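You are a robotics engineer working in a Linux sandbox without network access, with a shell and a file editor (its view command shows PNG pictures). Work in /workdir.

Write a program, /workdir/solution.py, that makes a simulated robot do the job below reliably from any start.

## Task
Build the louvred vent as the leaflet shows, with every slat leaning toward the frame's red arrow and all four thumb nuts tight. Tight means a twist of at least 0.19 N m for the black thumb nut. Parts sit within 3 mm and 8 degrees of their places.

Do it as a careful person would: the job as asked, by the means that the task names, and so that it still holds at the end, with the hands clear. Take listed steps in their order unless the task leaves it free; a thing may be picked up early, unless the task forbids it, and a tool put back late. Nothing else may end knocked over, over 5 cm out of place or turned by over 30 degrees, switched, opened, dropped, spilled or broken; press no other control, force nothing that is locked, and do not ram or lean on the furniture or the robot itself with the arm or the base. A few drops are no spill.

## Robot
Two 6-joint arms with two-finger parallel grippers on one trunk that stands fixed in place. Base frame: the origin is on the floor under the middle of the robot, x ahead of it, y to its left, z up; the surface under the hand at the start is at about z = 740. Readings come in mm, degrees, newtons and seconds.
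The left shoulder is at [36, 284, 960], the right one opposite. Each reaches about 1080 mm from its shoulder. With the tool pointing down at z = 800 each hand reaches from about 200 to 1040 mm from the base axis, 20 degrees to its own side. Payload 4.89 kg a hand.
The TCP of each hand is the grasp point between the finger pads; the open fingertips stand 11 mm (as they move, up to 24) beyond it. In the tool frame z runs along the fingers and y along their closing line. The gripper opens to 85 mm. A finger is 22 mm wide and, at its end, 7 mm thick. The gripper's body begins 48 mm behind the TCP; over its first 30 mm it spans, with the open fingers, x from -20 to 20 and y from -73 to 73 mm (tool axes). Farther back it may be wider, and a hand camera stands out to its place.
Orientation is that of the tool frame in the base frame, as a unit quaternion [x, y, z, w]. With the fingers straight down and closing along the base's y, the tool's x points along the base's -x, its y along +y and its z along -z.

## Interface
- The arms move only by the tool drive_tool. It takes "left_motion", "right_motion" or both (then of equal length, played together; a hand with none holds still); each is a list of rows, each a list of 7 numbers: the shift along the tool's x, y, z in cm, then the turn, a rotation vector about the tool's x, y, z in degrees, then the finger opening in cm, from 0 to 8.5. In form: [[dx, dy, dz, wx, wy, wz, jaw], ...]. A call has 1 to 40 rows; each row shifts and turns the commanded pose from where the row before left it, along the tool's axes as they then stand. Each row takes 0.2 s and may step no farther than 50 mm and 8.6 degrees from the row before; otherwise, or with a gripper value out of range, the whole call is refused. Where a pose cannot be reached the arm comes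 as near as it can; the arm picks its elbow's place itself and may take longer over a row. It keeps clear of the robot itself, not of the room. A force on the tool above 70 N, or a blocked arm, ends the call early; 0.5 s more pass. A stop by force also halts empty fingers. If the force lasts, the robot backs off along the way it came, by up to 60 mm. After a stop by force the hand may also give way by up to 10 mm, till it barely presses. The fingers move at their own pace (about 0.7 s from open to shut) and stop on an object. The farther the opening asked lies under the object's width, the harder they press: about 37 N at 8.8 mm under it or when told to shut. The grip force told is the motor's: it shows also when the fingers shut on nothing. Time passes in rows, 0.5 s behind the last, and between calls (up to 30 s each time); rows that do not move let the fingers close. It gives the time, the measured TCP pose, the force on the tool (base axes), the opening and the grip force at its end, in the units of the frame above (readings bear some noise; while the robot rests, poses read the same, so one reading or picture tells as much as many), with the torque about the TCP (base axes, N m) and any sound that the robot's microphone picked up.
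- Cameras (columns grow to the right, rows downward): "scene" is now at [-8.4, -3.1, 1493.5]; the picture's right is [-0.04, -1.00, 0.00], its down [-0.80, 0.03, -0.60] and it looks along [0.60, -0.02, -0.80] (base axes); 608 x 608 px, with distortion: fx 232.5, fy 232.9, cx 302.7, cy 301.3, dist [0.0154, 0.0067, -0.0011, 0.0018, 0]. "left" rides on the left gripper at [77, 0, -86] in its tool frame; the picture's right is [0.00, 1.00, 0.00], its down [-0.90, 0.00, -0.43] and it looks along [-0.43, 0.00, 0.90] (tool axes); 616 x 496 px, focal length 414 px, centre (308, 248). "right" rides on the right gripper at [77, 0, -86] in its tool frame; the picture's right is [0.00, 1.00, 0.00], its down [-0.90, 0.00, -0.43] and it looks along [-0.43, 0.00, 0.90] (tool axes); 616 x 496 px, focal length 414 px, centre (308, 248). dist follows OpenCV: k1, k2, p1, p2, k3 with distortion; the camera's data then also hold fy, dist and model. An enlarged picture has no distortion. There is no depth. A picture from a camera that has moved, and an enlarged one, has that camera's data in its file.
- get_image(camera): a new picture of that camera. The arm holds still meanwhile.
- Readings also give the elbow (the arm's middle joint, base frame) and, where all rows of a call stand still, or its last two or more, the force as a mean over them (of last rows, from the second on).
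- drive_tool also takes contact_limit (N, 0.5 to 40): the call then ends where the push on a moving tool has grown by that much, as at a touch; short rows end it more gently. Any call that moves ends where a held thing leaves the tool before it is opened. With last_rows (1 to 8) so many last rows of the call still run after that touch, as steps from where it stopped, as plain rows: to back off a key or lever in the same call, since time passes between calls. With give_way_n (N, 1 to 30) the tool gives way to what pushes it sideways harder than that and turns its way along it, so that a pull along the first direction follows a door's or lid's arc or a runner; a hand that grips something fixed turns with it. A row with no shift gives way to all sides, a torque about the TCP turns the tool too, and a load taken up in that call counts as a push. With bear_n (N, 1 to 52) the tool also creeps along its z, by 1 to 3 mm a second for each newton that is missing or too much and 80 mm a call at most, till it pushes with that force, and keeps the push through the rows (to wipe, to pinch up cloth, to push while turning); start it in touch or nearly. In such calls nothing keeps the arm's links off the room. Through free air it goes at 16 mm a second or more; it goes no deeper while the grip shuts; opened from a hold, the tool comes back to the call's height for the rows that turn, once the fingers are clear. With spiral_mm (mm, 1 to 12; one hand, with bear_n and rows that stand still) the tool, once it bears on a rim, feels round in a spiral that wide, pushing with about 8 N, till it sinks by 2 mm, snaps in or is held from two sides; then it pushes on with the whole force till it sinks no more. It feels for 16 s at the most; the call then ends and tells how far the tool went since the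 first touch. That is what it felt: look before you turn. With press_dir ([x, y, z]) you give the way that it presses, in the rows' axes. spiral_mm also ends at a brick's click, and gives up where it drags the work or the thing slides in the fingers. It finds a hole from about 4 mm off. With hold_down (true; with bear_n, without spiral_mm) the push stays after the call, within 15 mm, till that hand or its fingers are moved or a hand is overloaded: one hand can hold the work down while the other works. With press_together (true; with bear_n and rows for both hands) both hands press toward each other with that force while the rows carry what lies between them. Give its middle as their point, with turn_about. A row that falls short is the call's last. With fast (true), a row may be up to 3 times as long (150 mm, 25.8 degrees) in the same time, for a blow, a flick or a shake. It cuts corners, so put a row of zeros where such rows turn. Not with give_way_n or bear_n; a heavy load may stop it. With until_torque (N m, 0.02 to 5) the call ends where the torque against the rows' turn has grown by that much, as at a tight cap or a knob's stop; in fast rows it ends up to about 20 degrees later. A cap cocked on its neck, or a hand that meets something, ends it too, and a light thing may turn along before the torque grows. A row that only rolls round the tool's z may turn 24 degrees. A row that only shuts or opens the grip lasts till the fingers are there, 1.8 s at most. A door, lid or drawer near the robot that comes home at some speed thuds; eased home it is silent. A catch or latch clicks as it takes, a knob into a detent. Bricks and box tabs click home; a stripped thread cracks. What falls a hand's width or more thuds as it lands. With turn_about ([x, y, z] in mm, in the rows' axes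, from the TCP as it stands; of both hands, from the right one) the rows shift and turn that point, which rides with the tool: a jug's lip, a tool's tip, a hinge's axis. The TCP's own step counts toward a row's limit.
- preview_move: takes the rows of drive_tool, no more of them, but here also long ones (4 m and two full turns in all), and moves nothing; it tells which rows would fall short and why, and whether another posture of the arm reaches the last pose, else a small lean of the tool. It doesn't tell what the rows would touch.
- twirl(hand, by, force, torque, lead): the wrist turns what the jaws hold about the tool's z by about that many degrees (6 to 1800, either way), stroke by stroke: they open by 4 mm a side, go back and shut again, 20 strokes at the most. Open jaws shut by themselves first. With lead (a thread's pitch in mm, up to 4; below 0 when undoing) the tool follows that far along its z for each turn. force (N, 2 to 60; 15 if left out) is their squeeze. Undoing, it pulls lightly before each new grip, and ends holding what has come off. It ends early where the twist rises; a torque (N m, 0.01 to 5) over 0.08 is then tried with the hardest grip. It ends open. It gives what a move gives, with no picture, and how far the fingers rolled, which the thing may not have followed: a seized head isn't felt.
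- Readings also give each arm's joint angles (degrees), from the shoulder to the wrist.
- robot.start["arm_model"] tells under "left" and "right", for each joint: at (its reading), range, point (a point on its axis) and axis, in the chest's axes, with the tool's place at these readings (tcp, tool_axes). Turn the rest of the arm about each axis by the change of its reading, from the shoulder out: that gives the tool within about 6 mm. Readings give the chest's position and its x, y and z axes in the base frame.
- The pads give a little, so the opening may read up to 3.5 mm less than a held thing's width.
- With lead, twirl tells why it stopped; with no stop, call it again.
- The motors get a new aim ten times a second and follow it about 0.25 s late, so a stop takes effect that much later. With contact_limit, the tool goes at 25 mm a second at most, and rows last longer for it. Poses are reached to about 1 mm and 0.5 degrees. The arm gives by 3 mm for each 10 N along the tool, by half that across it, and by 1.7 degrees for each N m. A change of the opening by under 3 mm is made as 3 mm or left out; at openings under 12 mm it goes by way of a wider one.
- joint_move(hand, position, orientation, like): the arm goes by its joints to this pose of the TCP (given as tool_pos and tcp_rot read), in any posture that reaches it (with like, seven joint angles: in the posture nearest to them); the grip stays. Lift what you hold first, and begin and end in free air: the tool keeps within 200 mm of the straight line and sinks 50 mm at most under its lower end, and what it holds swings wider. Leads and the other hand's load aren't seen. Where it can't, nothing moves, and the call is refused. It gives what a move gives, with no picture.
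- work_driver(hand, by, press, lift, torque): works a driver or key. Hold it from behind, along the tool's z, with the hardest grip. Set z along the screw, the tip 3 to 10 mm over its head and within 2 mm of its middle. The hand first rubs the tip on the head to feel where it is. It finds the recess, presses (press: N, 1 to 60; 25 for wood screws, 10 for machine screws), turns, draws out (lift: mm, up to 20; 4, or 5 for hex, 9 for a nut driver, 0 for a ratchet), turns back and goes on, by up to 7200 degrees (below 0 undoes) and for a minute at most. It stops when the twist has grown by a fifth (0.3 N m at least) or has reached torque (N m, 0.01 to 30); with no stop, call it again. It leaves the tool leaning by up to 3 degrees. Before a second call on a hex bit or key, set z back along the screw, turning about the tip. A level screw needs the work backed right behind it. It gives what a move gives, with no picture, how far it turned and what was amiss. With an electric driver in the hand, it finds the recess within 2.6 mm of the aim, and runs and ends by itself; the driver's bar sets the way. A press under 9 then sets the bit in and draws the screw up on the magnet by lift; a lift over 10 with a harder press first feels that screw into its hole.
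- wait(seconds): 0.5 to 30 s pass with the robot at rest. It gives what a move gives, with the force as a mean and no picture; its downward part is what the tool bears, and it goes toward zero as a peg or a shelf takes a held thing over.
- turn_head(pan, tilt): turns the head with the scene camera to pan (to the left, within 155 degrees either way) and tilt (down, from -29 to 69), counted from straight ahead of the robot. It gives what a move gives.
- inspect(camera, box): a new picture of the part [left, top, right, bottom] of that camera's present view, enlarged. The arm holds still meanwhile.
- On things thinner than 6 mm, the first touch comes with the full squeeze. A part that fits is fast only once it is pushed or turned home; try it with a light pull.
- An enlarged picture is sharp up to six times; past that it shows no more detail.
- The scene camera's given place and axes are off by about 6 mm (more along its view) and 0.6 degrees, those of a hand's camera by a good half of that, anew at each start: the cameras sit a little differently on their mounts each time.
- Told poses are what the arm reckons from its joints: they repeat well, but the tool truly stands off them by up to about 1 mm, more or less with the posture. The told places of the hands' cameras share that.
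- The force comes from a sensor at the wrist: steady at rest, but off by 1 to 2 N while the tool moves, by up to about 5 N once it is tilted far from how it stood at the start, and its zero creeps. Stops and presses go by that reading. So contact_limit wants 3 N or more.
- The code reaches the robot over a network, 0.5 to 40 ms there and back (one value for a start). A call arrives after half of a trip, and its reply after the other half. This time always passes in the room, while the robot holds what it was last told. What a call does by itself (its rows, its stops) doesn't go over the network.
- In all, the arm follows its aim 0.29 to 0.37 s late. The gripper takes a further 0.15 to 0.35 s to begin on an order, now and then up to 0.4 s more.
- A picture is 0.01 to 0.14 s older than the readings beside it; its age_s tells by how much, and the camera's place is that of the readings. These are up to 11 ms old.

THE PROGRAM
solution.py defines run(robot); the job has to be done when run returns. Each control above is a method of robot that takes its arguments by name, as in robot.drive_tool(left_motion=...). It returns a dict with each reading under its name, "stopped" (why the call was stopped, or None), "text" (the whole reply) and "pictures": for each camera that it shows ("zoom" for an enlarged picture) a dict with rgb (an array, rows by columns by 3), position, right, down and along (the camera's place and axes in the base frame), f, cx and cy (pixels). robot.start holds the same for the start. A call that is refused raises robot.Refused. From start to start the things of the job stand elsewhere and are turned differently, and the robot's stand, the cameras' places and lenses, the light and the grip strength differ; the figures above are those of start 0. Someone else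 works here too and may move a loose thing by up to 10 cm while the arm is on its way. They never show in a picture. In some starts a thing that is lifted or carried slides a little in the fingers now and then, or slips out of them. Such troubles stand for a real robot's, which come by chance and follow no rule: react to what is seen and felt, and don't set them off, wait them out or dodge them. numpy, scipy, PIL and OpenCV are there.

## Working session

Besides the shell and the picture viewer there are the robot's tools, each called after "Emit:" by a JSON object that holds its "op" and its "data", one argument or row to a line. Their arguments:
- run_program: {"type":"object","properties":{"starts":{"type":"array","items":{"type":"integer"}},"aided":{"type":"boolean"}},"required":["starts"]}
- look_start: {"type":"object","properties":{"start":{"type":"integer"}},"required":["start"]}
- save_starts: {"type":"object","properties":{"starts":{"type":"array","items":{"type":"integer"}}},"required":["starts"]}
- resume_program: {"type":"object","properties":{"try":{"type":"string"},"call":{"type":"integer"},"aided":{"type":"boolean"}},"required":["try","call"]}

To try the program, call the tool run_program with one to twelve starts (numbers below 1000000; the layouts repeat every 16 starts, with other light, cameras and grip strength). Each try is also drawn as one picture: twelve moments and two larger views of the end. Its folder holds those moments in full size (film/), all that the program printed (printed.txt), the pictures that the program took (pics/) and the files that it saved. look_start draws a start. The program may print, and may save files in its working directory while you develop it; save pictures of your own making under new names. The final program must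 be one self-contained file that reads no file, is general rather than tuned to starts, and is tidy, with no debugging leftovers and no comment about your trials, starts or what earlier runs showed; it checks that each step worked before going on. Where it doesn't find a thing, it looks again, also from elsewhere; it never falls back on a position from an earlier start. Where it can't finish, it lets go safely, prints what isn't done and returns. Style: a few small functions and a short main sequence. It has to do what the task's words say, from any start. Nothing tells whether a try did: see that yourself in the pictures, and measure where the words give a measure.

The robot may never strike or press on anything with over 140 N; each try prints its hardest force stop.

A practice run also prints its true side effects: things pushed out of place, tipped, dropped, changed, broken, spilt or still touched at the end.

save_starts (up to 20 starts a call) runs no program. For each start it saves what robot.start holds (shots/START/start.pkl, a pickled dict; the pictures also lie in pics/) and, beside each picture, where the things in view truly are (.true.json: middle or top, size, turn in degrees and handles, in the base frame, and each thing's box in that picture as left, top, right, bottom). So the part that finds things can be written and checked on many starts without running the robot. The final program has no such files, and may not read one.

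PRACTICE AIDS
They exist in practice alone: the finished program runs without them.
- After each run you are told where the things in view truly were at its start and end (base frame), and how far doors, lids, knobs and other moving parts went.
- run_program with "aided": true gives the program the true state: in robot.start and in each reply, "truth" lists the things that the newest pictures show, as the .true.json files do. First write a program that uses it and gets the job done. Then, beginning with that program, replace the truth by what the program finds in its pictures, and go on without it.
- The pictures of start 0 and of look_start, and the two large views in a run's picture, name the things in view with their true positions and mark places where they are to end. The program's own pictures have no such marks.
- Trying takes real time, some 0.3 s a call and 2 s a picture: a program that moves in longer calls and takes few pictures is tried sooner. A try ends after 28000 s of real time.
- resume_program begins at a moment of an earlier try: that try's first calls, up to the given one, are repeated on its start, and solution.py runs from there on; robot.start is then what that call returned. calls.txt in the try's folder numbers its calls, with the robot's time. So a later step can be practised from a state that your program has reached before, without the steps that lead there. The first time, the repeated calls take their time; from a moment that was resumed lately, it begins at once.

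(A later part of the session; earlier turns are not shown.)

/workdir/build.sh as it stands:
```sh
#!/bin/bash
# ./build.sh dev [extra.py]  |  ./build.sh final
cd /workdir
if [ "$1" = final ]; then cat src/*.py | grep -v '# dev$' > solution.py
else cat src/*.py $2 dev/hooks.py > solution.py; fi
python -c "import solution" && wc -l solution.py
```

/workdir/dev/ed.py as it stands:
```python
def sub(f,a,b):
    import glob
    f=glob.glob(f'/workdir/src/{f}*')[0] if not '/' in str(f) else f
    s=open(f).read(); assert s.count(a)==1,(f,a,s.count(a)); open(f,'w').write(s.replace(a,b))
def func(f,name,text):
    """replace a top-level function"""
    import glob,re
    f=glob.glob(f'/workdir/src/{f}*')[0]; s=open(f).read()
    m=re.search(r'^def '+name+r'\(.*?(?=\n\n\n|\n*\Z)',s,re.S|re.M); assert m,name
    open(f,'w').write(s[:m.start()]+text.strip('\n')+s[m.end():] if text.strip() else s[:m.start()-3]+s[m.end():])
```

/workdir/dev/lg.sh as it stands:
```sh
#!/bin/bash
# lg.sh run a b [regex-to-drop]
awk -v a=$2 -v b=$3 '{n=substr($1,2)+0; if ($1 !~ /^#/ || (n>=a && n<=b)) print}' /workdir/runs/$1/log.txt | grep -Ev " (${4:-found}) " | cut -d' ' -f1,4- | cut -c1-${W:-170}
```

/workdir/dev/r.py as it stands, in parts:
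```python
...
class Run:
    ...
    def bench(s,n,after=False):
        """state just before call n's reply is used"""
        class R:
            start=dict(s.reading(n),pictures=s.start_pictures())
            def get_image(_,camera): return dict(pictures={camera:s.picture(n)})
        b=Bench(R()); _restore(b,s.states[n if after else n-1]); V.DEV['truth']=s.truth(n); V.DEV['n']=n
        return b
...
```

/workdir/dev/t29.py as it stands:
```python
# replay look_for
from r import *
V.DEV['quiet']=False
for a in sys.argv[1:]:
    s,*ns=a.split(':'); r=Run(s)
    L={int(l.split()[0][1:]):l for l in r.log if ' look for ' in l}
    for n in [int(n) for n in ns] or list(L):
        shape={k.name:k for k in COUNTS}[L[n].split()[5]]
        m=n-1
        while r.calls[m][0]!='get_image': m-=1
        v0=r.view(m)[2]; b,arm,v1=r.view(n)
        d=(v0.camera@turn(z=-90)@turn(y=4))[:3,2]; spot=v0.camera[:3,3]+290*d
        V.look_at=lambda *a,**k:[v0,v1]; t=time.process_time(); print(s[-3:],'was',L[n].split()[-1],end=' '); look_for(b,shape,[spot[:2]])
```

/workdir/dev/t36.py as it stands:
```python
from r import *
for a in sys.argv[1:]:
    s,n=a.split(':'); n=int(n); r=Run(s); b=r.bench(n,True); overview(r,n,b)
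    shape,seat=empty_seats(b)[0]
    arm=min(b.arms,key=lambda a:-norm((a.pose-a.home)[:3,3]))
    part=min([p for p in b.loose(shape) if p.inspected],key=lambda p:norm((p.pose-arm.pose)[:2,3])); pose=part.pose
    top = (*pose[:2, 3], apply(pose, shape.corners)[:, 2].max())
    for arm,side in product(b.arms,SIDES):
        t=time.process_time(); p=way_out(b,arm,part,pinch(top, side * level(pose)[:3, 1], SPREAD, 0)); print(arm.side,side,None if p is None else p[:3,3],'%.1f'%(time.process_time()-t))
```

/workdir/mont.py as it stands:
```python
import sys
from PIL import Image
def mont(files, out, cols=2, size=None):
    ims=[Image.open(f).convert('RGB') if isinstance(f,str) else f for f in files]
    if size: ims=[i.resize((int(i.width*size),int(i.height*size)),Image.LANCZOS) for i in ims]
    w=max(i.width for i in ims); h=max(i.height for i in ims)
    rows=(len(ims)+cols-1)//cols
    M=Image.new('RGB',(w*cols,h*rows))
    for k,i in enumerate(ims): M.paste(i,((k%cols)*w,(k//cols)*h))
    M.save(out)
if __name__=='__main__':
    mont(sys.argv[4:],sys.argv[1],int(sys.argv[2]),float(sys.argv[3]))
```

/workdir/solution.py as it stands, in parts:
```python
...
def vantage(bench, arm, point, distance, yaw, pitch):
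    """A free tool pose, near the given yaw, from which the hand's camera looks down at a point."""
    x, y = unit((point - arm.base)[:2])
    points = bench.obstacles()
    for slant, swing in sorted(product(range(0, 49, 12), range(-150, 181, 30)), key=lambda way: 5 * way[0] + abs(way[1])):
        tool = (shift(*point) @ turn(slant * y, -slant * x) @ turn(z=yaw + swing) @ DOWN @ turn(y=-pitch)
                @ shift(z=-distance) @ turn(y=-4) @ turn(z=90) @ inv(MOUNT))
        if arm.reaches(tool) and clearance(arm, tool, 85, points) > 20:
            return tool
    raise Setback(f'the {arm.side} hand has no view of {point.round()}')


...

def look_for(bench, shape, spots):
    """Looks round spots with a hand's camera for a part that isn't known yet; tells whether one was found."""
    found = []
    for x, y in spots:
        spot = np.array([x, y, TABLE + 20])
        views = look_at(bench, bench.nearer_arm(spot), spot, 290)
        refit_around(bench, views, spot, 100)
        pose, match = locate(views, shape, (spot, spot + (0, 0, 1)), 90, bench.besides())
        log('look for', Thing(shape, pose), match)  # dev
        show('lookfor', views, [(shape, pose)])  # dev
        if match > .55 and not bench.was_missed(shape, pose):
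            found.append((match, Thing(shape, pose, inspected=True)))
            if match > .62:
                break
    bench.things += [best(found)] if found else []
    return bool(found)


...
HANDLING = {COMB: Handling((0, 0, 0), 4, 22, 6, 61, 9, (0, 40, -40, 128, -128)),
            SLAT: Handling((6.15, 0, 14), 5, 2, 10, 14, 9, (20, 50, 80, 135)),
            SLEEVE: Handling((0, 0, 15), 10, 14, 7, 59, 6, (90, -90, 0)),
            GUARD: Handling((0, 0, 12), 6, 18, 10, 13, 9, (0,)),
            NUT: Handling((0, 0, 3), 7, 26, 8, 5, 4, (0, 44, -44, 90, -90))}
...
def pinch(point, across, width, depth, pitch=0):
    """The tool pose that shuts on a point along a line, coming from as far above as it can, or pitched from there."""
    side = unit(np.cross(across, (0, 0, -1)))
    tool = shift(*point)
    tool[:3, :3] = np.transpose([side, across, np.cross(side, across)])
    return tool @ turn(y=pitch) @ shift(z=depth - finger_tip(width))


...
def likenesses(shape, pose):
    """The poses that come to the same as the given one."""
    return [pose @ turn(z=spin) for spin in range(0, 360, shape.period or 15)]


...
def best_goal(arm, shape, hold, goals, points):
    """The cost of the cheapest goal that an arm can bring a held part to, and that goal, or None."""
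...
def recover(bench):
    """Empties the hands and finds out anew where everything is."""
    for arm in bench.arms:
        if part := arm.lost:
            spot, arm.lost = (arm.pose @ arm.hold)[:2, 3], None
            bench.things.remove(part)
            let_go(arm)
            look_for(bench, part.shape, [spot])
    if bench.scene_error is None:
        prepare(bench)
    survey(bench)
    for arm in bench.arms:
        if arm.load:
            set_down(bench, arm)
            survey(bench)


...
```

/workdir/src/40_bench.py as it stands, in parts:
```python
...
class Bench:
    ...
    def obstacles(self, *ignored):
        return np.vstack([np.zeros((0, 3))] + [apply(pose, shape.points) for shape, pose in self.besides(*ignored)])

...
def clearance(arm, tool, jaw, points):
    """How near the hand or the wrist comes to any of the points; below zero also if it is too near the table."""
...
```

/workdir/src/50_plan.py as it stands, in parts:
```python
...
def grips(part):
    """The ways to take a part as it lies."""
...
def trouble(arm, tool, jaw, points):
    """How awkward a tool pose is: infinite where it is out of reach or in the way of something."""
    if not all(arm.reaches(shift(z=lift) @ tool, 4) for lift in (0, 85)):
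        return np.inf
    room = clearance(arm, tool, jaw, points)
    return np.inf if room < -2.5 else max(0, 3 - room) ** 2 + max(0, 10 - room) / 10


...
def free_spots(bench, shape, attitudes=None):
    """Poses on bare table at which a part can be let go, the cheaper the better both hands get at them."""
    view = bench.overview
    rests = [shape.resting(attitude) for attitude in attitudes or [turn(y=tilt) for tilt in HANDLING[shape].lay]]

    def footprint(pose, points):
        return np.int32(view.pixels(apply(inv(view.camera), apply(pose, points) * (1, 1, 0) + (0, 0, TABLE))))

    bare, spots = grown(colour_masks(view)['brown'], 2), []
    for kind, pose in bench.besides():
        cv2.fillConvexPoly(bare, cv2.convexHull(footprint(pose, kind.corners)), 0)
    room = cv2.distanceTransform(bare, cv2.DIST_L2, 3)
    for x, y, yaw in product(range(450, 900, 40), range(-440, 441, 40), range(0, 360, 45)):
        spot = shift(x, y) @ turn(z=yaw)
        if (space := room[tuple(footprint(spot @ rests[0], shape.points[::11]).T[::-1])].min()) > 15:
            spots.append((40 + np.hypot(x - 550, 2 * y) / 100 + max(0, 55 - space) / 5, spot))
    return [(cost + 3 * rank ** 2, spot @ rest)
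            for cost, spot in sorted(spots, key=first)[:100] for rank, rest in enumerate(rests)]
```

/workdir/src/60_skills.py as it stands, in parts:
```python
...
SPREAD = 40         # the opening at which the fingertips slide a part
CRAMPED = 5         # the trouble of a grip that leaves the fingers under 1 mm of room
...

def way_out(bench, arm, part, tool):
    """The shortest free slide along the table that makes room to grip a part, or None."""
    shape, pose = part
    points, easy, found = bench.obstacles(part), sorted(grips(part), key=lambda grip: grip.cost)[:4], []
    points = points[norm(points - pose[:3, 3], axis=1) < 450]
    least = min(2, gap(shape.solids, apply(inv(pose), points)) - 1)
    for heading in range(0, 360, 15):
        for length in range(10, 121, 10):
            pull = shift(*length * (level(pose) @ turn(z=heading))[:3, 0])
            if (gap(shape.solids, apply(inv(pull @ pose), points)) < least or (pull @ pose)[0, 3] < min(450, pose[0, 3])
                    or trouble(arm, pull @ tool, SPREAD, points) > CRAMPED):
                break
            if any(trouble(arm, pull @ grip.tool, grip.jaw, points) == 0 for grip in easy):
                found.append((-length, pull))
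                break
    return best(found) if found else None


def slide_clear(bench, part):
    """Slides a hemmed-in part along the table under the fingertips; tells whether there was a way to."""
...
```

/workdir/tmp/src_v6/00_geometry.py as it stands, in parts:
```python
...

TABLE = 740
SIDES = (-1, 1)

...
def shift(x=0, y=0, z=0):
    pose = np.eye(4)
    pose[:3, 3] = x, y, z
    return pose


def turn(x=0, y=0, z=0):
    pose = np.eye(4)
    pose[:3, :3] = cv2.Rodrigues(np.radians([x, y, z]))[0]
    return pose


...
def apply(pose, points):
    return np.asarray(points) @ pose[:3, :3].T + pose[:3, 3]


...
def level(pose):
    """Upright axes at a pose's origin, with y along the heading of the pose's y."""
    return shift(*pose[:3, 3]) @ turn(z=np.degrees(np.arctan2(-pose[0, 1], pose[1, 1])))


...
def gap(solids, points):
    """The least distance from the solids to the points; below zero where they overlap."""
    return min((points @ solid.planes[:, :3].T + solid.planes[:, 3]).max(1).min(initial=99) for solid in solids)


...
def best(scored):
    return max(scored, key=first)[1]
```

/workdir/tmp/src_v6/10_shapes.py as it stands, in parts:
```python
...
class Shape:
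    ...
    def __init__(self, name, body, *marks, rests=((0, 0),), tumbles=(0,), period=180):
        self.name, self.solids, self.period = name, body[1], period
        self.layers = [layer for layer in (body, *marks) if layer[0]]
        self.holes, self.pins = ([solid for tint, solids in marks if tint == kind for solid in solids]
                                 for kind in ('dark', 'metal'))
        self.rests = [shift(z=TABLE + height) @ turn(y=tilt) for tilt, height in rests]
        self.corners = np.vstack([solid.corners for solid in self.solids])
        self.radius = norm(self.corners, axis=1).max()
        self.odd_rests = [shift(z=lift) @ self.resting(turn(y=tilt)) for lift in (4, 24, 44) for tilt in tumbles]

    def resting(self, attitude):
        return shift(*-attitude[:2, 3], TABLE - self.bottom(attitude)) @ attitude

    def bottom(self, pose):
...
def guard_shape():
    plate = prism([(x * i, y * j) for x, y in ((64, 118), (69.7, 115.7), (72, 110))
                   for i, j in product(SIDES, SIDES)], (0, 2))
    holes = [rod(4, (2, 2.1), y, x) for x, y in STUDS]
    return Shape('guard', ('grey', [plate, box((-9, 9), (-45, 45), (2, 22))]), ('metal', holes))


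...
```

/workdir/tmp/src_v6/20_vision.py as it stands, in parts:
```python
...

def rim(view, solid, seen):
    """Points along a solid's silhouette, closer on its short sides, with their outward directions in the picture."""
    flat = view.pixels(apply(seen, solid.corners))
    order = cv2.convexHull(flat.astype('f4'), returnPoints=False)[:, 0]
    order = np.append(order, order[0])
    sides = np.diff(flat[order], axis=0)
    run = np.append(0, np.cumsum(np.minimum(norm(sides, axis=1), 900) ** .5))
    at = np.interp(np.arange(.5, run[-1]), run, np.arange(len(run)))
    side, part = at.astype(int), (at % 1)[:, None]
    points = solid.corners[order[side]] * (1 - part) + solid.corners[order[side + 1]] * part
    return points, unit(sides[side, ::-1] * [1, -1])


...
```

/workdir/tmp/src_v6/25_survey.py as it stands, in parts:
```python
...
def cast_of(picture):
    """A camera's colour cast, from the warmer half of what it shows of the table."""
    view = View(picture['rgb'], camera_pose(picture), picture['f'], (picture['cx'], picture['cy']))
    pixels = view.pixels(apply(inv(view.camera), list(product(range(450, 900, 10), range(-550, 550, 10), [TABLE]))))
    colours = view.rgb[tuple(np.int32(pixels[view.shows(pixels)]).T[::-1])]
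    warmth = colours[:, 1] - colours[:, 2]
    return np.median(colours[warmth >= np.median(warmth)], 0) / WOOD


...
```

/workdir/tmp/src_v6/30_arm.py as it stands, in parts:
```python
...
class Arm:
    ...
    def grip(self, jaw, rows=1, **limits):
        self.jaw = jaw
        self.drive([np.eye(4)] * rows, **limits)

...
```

```bash
cd /workdir/dev; W=200 ./lg.sh 029_start300 0 62 'found|overview'; echo; W=200 ./lg.sh 030_start404 0 60 'found|overview'; ls ../runs/030_start404
```

```text
#8 survey leaflet:1 frame:1 guard:1 pin plate:1 rack:1 comb:1 slat:8 nut:4 sleeve:4
#8 ===== comb [ 0. 58. 12.]
#8 plan 66.56 [comb [625.3 240.8 751. ] yaw 0.4 tilt 90.0 pitch -0.0 m0.91 (true [-0.3  0.2  0. ] y91 t90) left [ 0.    0.   27.14] [ 0.  0. -1.] [20 31 0.00 False]]
#12 inspect comb [624.6 241.3 750.9] yaw 0.4 tilt 89.5 pitch -0.3 (true [ 0.4 -0.3  0.1] y91 t90) 0.79
#12 plan 66.66 [comb [624.6 241.3 750.9] yaw 0.4 tilt 89.5 pitch -0.3 m0.91 (true [ 0.4 -0.3  0.1] y91 t90) left [ 0.03  0.   27.14] [ 0.01  0.   -1.  ] [20 31 0.09 False]]
#14 last look comb [624.9 241.2 750.7] yaw 0.4 tilt 89.4 pitch -0.2 (true [ 0.1 -0.2  0.3] y91 t90) 0.73
#18 at grip [0.56 0.13 0.26] [-0.6  0.1 -0.4]
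#19 gripped 20.1 [-0.1 -0.1  0.2]
#20 lifted 20.1 [-0.6 -0.4 -2.2] [ 0.07 -0.09  0.01]
#20 set down comb [570.  200.  754.7] yaw 0.0 tilt 40.0 pitch 0.0 [ 0.77  0.   -0.64]
#24 stopped [549.5 200.1 771.8] [ 1.9 -1.1 -0.3] 20.1 the force on the tool changed
#25 lowered, short by -0.63 [ 1.3 -1.1 -0.1] [-0.04  0.06  0.26]
#28 PRINT Looking again: a comb had to be set down on its way
#37 survey leaflet:1 frame:1 guard:1 pin plate:1 rack:1 comb:1 slat:8 nut:4 sleeve:4
#37 ===== comb [ 0. 58. 12.]
#37 plan 0.38 [comb [561.8 199.8 750. ] yaw 0.2 tilt -0.0 pitch -0.0 m0.90 (true [0.2 0.2 0. ] y90 t0) left [-42.    -0.    20.05] [ 0.  0. -1.] [22 33 0.00 False]]
#41 inspect comb [561.8 200.2 749.4] yaw 0.3 tilt -0.3 pitch 0.0 (true [ 0.2 -0.2  0.6] y90 t0) 0.76
#41 plan 0.43 [comb [561.8 200.2 749.4] yaw 0.3 tilt -0.3 pitch 0.0 m0.90 (true [ 0.2 -0.2  0.6] y90 t0) left [-42.     0.    20.05] [ 0.01  0.   -1.  ] [22 33 0.05 False]]
#43 last look comb [562.  200.6 749.3] yaw 0.3 tilt -1.3 pitch -0.0 (true [ 0.  -0.6  0.7] y90 t0) 0.81
#46 at grip [ 0.49 -0.21  0.43] [-0.5 -0.2  0.4]
#47 gripped 22.1 [-1.4 -0.1  0.5]
#48 lifted 22.1 [-0.6 -0.7 -2.5] [ 0.01 -0.07  0.01]
#50 hold 0.0 -0.1 0.0 -0.0 0.0 -0.0 0.78 0.78 TRUE [ 0.1  0.2 -0.5] tilt 1 height 21
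#50 frame 0.1 0.2 0.0 -0.0 0.0 0.0 0.52 frame [671.6 -35.2 740. ] yaw -174.4 tilt -0.0 pitch 0.0 (true [ 0.4  0.2 -0. ] y-174 t0)
#54 stopped [634.7 -97.3 771. ] [ 0.3 -0.1 -1.8] 22.1 the force on the tool changed
#55 lowered, short by -0.87 [-1.6  0.9  5.5] [0.06 0.22 0.05]
#61 frame -0.1 0.5 0.0 -0.0 -0.0 -0.0 0.59 frame [671.7 -35.7 740. ] yaw -174.4 tilt -0.0 pitch 0.0 (true [ 0.3  0.7 -0. ] y-174 t0)
#61 seat [ 0.16 -0.59 -1.06] [-0.01 -0.15 -0.04] 0.81 comb [676.8 -93.6 751. ] yaw -84.4 tilt -0.1 pitch -0.0 (true [0.2 0.6 1. ] y6 t0)
#62 PRINT The vent is built and its nuts are tight.
#62 end

#8 survey leaflet:1 frame:1 guard:1 pin plate:1 rack:1 comb:0 slat:7 nut:4 sleeve:4
#8 ===== slat [-46.35   0.    28.  ]
#8 plan 120.31 [slat [711.3   5.6 744.6] yaw 171.8 tilt -117.1 pitch -0.5 (true [ 0.7  0.4 -0.6] y-9 t116) right [68.    6.15 38.11] [ 0.  0. -1.] [2 16 6.00 True]]
#12 inspect slat [712.2   5.6 744.8] yaw 171.5 tilt -116.5 pitch 0.1 (true [-0.2  0.4 -0.8] y-9 t116) 0.87
#12 plan 116.83 [slat [712.2   5.6 744.8] yaw 171.5 tilt -116.5 pitch 0.1 (true [-0.2  0.4 -0.8] y-9 t116) right [60.    6.15 38.11] [ 0.  0. -1.] [2 16 4.00 True]]
#12 slide [ 5.9  39.56  0.  ] [712.2    5.6  771.44]
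#16 at grip [0.23 0.16 0.24] [0.7 0.1 0.1]
#17 pressed [712.    5.6 770.4] [0.  2.5 4. ]
#18 slid [717.7  45.1 770.3] [ 0.3 -0.7  3.6]
#20 PRINT Looking again: a slat had to be slid clear first
#29 survey leaflet:1 frame:1 guard:1 pin plate:1 rack:1 comb:0 slat:7 nut:4 sleeve:4
#29 ===== slat [-46.35   0.    28.  ]
#29 plan 95.87 [slat [716.4  31.1 744.3] yaw 172.2 tilt -117.0 pitch -0.0 m0.90 (true [ 0.6 -0.1 -0.3] y-8 t116) left [68.   -6.15 38.11] [ 0.  0. -1.] [2 20 4.00 True]]
#33 inspect slat [716.7  31.  744.2] yaw 172.2 tilt -116.4 pitch -0.3 (true [ 0.3  0.  -0.2] y-8 t116) 0.88
#33 plan 96.50 [slat [716.7  31.  744.2] yaw 172.2 tilt -116.4 pitch -0.3 m0.90 (true [ 0.3  0.  -0.2] y-8 t116) left [68.   -6.15 38.11] [ 0.  0. -1.] [2 20 4.00 True]]
#33 slide [12.26 15.8   0.  ] [716.65  30.99 771.12]
#37 at grip [-0.74  0.12 -0.38] [0.  0.7 0.4]
#38 pressed [717.4  31.  769.6] [-1.   0.8  5.8]
#39 slid [729.4  46.5 769.9] [-1.  -1.6  4.3]
#41 PRINT Looking again: a slat had to be slid clear first
#50 survey leaflet:1 frame:1 guard:1 pin plate:1 rack:1 comb:0 slat:7 nut:4 sleeve:4
#50 ===== slat [-46.35   0.    28.  ]
#50 plan 0.82 [slat [774.9 214.6 769. ] yaw -90.8 tilt 2.3 pitch 0.1 m0.75 (true [ 1.1 -1.6 -0. ] y-90 t3) left [-0.02  6.15 33.11] [ 0.  0. -1.] [2 13 0.00 False]]
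#54 inspect slat [775.5 213.  768.8] yaw -90.1 tilt 2.9 pitch 0.0 (true [ 0.5 -0.   0.2] y-90 t3) 0.75
#54 plan 0.79 [slat [775.5 213.  768.8] yaw -90.1 tilt 2.9 pitch 0.0 m0.75 (true [ 0.5 -0.   0.2] y-90 t3) left [-0.01  6.15 33.11] [ 0.  0. -1.] [2 13 0.00 False]]
#56 last look slat [775.5 213.1 768.8] yaw -90.0 tilt 2.8 pitch 0.0 (true [ 0.5 -0.1  0.2] y-90 t3) 0.76
#59 at grip [ 0.13 -0.74  0.34] [0.4 0.6 0.6]
#60 gripped 2.0 [0.2 1.3 0.6]
calls.pkl
calls.txt
film
film.png
log.txt
pics
printed.txt
solution.py
states.pkl
v0008_survey.jpg
v0012_inspect.jpg
v0029_survey.jpg
v0033_inspect.jpg
v0050_survey.jpg
v0054_inspect.jpg
v0056_last.jpg
v0063_hold.jpg
v0075_seat.jpg
```

```bash
cd /workdir/dev; export OMP_NUM_THREADS=1 PYTHONPATH=.:$PYTHONPATH; cat > /tmp/e.py <<'EOF'
from ed import *
func('60','way_out','''def way_out(bench, arm, part, tool):
    """A short free slide along the table that makes room to grip a part, or None."""
    shape, pose = part
    points, easy, found = bench.obstacles(part), sorted(grips(part), key=lambda grip: grip.cost)[:4], []
    points = points[norm(points - pose[:3, 3], axis=1) < 450]
    least = min(2, gap(shape.solids, apply(inv(pose), points)) - 1)
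    for heading in range(0, 360, 15):
        for length in range(10, 121, 10):
            pull = shift(*length * (level(pose) @ turn(z=heading))[:3, 0])
            end = pull @ pose
            if (gap(shape.solids, apply(inv(end), points)) < least or end[0, 3] < min(NEAREST, pose[0, 3])
                    or trouble(arm, pull @ tool, SPREAD, points) > CRAMPED):
                break
            room = max(clearance(arm, pull @ grip.tool, grip.jaw, points) for grip in easy)
            found += [(min(room, 18) - length / 5, pull)] * int(room > 3)
            if room > 18:
                break
    return best(found) if found else None
''')
sub('50','range(450, 900, 40)','range(NEAREST, 900, 40)')
sub('20','\n\n\ndef rim(','\n\n\ndef rim(')
sub('25','range(450, 900, 10)','range(NEAREST, 900, 10)')
sub('00','TABLE = 740\n','TABLE = 740         # the height of the table\nNEAREST = 450       # from here on, x is safely over it\n')
sub('10','''        self.odd_rests = [shift(z=lift) @ self.resting(turn(y=tilt)) for lift in (4, 24, 44) for tilt in tumbles]
''','''        self.odd_rests = [shift(z=lift) @ self.resting(turn(y=tilt)) for lift in (4, 24, 44) for tilt in tumbles]
        if period:                                              # long things also lean on others or lie on the studs
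            self.odd_rests += [shift(z=lift) @ self.resting(turn(x=pitch) @ turn(y=tilt))
                               for tilt, _ in rests[:3] for lift, pitch in ((2, 13), (63, 0))]
''')
sub('10',"('metal', holes))","('metal', holes), tumbles=(0, 15, 30))")
EOF
python /tmp/e.py; python t36.py 028_start404:194 028_start400:540; grep -h -A3 'FORCED DROP guard' ../runs/028_start50[05]/log.txt | cut -c1-180;  grep -h 'look for guard' ../runs/028_start50[05]/log.txt | cut -c1-180
```

```text
left -1 [ 5.91 39.56  0.  ] 3.3
left 1 None 0.4
right -1 [ 5.91 39.56  0.  ] 2.5
right 1 [ 5.91 39.56  0.  ] 2.7
left -1 [-49.79   4.6    0.  ] 1.1
left 1 [-49.79   4.6    0.  ] 1.1
right -1 [-49.79   4.6    0.  ] 0.8
right 1 [-49.79   4.6    0.  ] 0.8
#504 898s c126 FORCED DROP guard 14 20 [-88.65 -77.26  90.15]
#506 901s c126 PRINT Looking again: the guard has slipped out
#512 908s c133 look for guard [ 691.  -120.1  742.8] yaw 174.4 tilt 0.3 pitch 0.1 (true [13.  -1.9 -2.8] y-95 t28) 0.29
#521 918s c134 overview frame 0.67
--
#572 1055s c164 FORCED DROP guard 17 21 [61.97 29.89 91.85]
#574 1058s c164 PRINT Looking again: the guard has slipped out
#580 1065s c165 look for guard [ 720.2 -226.9  742. ] yaw 15.9 tilt -0.3 pitch -0.3 0.22
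#589 1070s c166 overview frame 0.57
#512 908s c133 look for guard [ 691.  -120.1  742.8] yaw 174.4 tilt 0.3 pitch 0.1 (true [13.  -1.9 -2.8] y-95 t28) 0.29
#580 1065s c165 look for guard [ 720.2 -226.9  742. ] yaw 15.9 tilt -0.3 pitch -0.3 0.22
```

```bash
cd /workdir/dev; export OMP_NUM_THREADS=1 PYTHONPATH=.:$PYTHONPATH; (python t29.py 028_start500:512 &  python t29.py 028_start505:580; wait); cd ..; python mont.py tmp/m.png 1 1 tmp/v0512_lookfor.jpg tmp/v0580_lookfor.jpg
```

```text
505 was 0.22 #580 0s c14 look for guard [ 694.3 -195.6  798.7] yaw 16.2 tilt -0.9 pitch -5.1 (true [ -0.3   1.6 -11.7] y106 t5) 0.71
500 was 0.29 #512 0s c18 look for guard [ 699.1 -121.8  773.9] yaw -4.5 tilt 28.4 pitch -0.0 0.63
```

View /workdir/tmp/m.png

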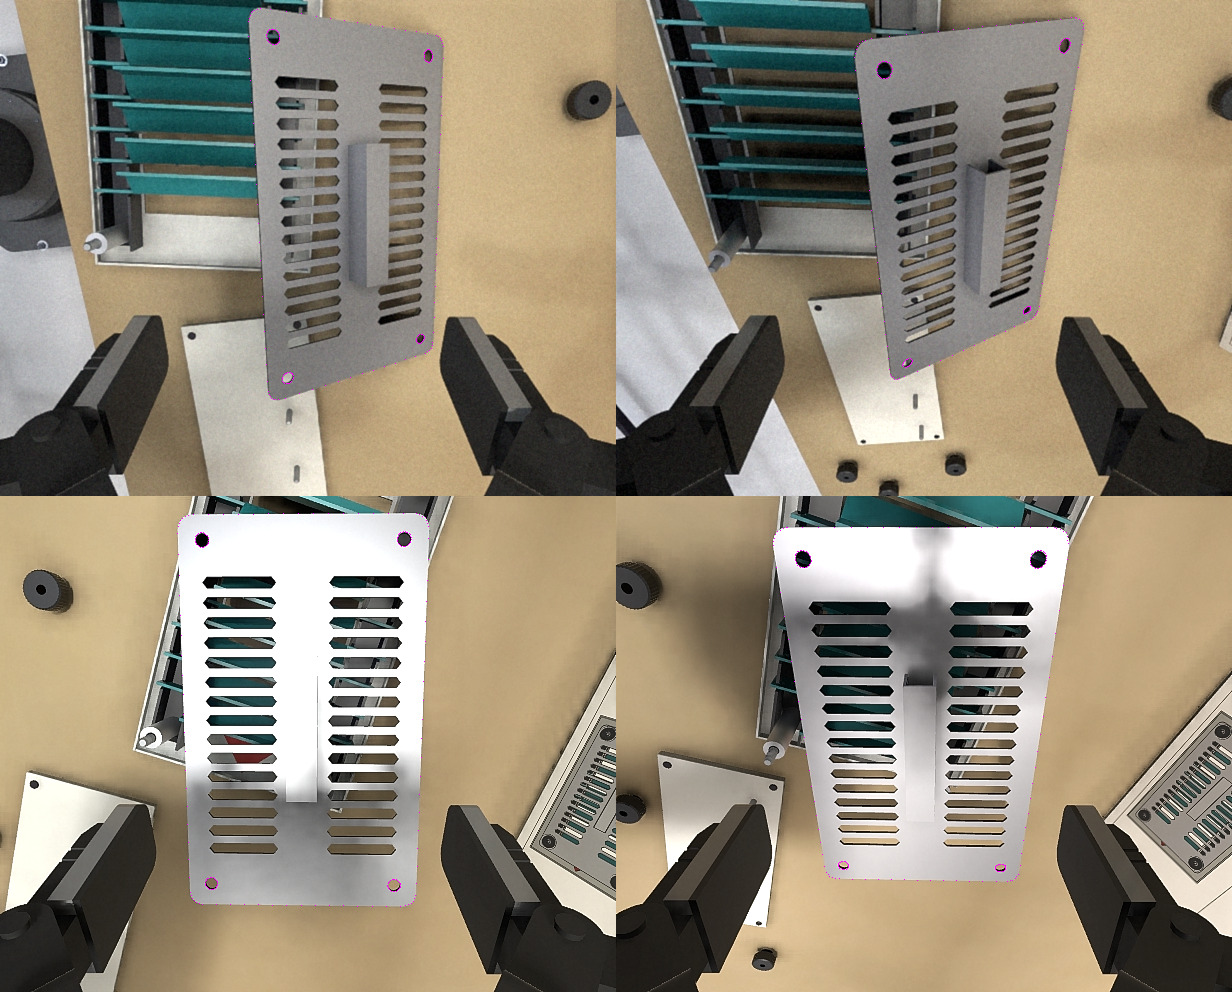

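```bash
cd /workdir/dev; export OMP_NUM_THREADS=1 PYTHONPATH=.:$PYTHONPATH; cat > /tmp/e.py <<'EOF'
from ed import *
sub('40','def look_for(bench, shape, spots):','def look_for(bench, shape, spots, least=.55):')
sub('40','if match > .55 and not bench.was_missed','if match > least and not bench.was_missed')
sub('60','look_for(bench, part.shape, [spot])','look_for(bench, part.shape, [spot], .47 if part.shape.period else .55)')
EOF
python /tmp/e.py; cd ..; ./build.sh final; awk 'length>120{print FILENAME":"FNR": "$0}' src/*.py | grep -v '# dev$'; python -m pyflakes solution.py 2>&1 | head; grep -n "log(\|show(\|DEBUG" solution.py
```

```text
1606 solution.py
src/10_shapes.py:4: TINTS = {'teal': (-1, .5, .5), 'dark': (-.5, -.4, -.1), 'black': (-1.1, -.3, .75), 'pale': (-1, 0, 1.3), 'red': (1, -1, 0),
src/30_arm.py:91:             error = np.array([way.round() * (abs(way) > (.65, .65, 1.5)), (angle * 2).round() / 2 * (abs(angle) > (.6, .6, .33))])
src/40_bench.py:94:     for slant, swing in sorted(product(range(0, 49, 12), range(-150, 181, 30)), key=lambda way: 5 * way[0] + abs(way[1])):
src/50_plan.py:52:         stood = shift(*foot - ear[:3, 3]) @ ear @ turn(y=180 * (pose[2, 2] < 0)) @ shift(6.15, -apply(inv(ear), foot)[1] - y, 14)
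src/50_plan.py:139:             options += [(grip.cost + failed + max(0, norm(grip.tool[:3, 3] - arm.base) - 750) / 80, part, arm, grip, others)
src/50_plan.py:146:             cost += best_goal(arm, part.shape, grip.hold, [goal for goal in goals if cost + goal[0] < chosen[0]], others)[0]
src/60_skills.py:282:     if (goal := best_goal(arm, shape, arm.hold, seats, bench.obstacles())[1]) is None or arm.width > HANDLING[shape].width + 3:
src/60_skills.py:294:     tools = [pinch(apply(like, use.point), level(like)[:3, 0], use.width, use.depth) for like in likenesses(shape, pose)]
python3.13: No module named pyflakes
```

```bash
cd /workdir/dev; export OMP_NUM_THREADS=1 PYTHONPATH=.:$PYTHONPATH; cat > /tmp/e.py <<'EOF'
from ed import *
sub('10',''''pale': (-1, 0, 1.3), 'red': (1, -1, 0),
         'grey':''',''''pale': (-1, 0, 1.3),
         'red': (1, -1, 0), 'grey':''')
sub('30','''            error = np.array([way.round() * (abs(way) > (.65, .65, 1.5)), (angle * 2).round() / 2 * (abs(angle) > (.6, .6, .33))])
''','''            error = np.array([way.round() * (abs(way) > (.65, .65, 1.5)),
                              (angle * 2).round() / 2 * (abs(angle) > (.6, .6, .33))])
''')
sub('40','''    points = bench.obstacles()
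    for slant, swing in sorted(product(range(0, 49, 12), range(-150, 181, 30)), key=lambda way: 5 * way[0] + abs(way[1])):
''','''    points, ways = bench.obstacles(), product(range(0, 49, 12), range(-150, 181, 30))
    for slant, swing in sorted(ways, key=lambda way: 5 * way[0] + abs(way[1])):
''')
sub('50','''        stood = shift(*foot - ear[:3, 3]) @ ear @ turn(y=180 * (pose[2, 2] < 0)) @ shift(6.15, -apply(inv(ear), foot)[1] - y, 14)
        hold = inv(tool) @ stood
''','''        stood = shift(*foot - ear[:3, 3]) @ ear @ turn(y=180 * (pose[2, 2] < 0))
        hold = inv(tool) @ stood @ shift(6.15, -apply(inv(ear), foot)[1] - y, 14)
''')
sub('50','''            options += [(grip.cost + failed + max(0, norm(grip.tool[:3, 3] - arm.base) - 750) / 80, part, arm, grip, others)
                        for arm in arms]
''','''            for arm in arms:
                stretch = max(0, norm(grip.tool[:3, 3] - arm.base) - 750) / 80
                options.append((grip.cost + failed + stretch, part, arm, grip, others))
''')
sub('50','''            cost += best_goal(arm, part.shape, grip.hold, [goal for goal in goals if cost + goal[0] < chosen[0]], others)[0]
''','''            cheap = [goal for goal in goals if cost + goal[0] < chosen[0]]
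            cost += best_goal(arm, part.shape, grip.hold, cheap, others)[0]
''')
sub('60','''    if (goal := best_goal(arm, shape, arm.hold, seats, bench.obstacles())[1]) is None or arm.width > HANDLING[shape].width + 3:
''','''    _, goal = best_goal(arm, shape, arm.hold, seats, bench.obstacles())
    if goal is None or arm.width > HANDLING[shape].width + 3:
''')
sub('60','''    tools = [pinch(apply(like, use.point), level(like)[:3, 0], use.width, use.depth) for like in likenesses(shape, pose)]
''','''    tools = [pinch(apply(like, use.point), level(like)[:3, 0], use.width, use.depth)
             for like in likenesses(shape, pose)]
''')
EOF
python /tmp/e.py; cd ..; ./build.sh final; awk 'length>120' solution.py; cp -r src tmp/src_v7; ./build.sh dev
```

```text
1611 solution.py
1739 solution.py
```

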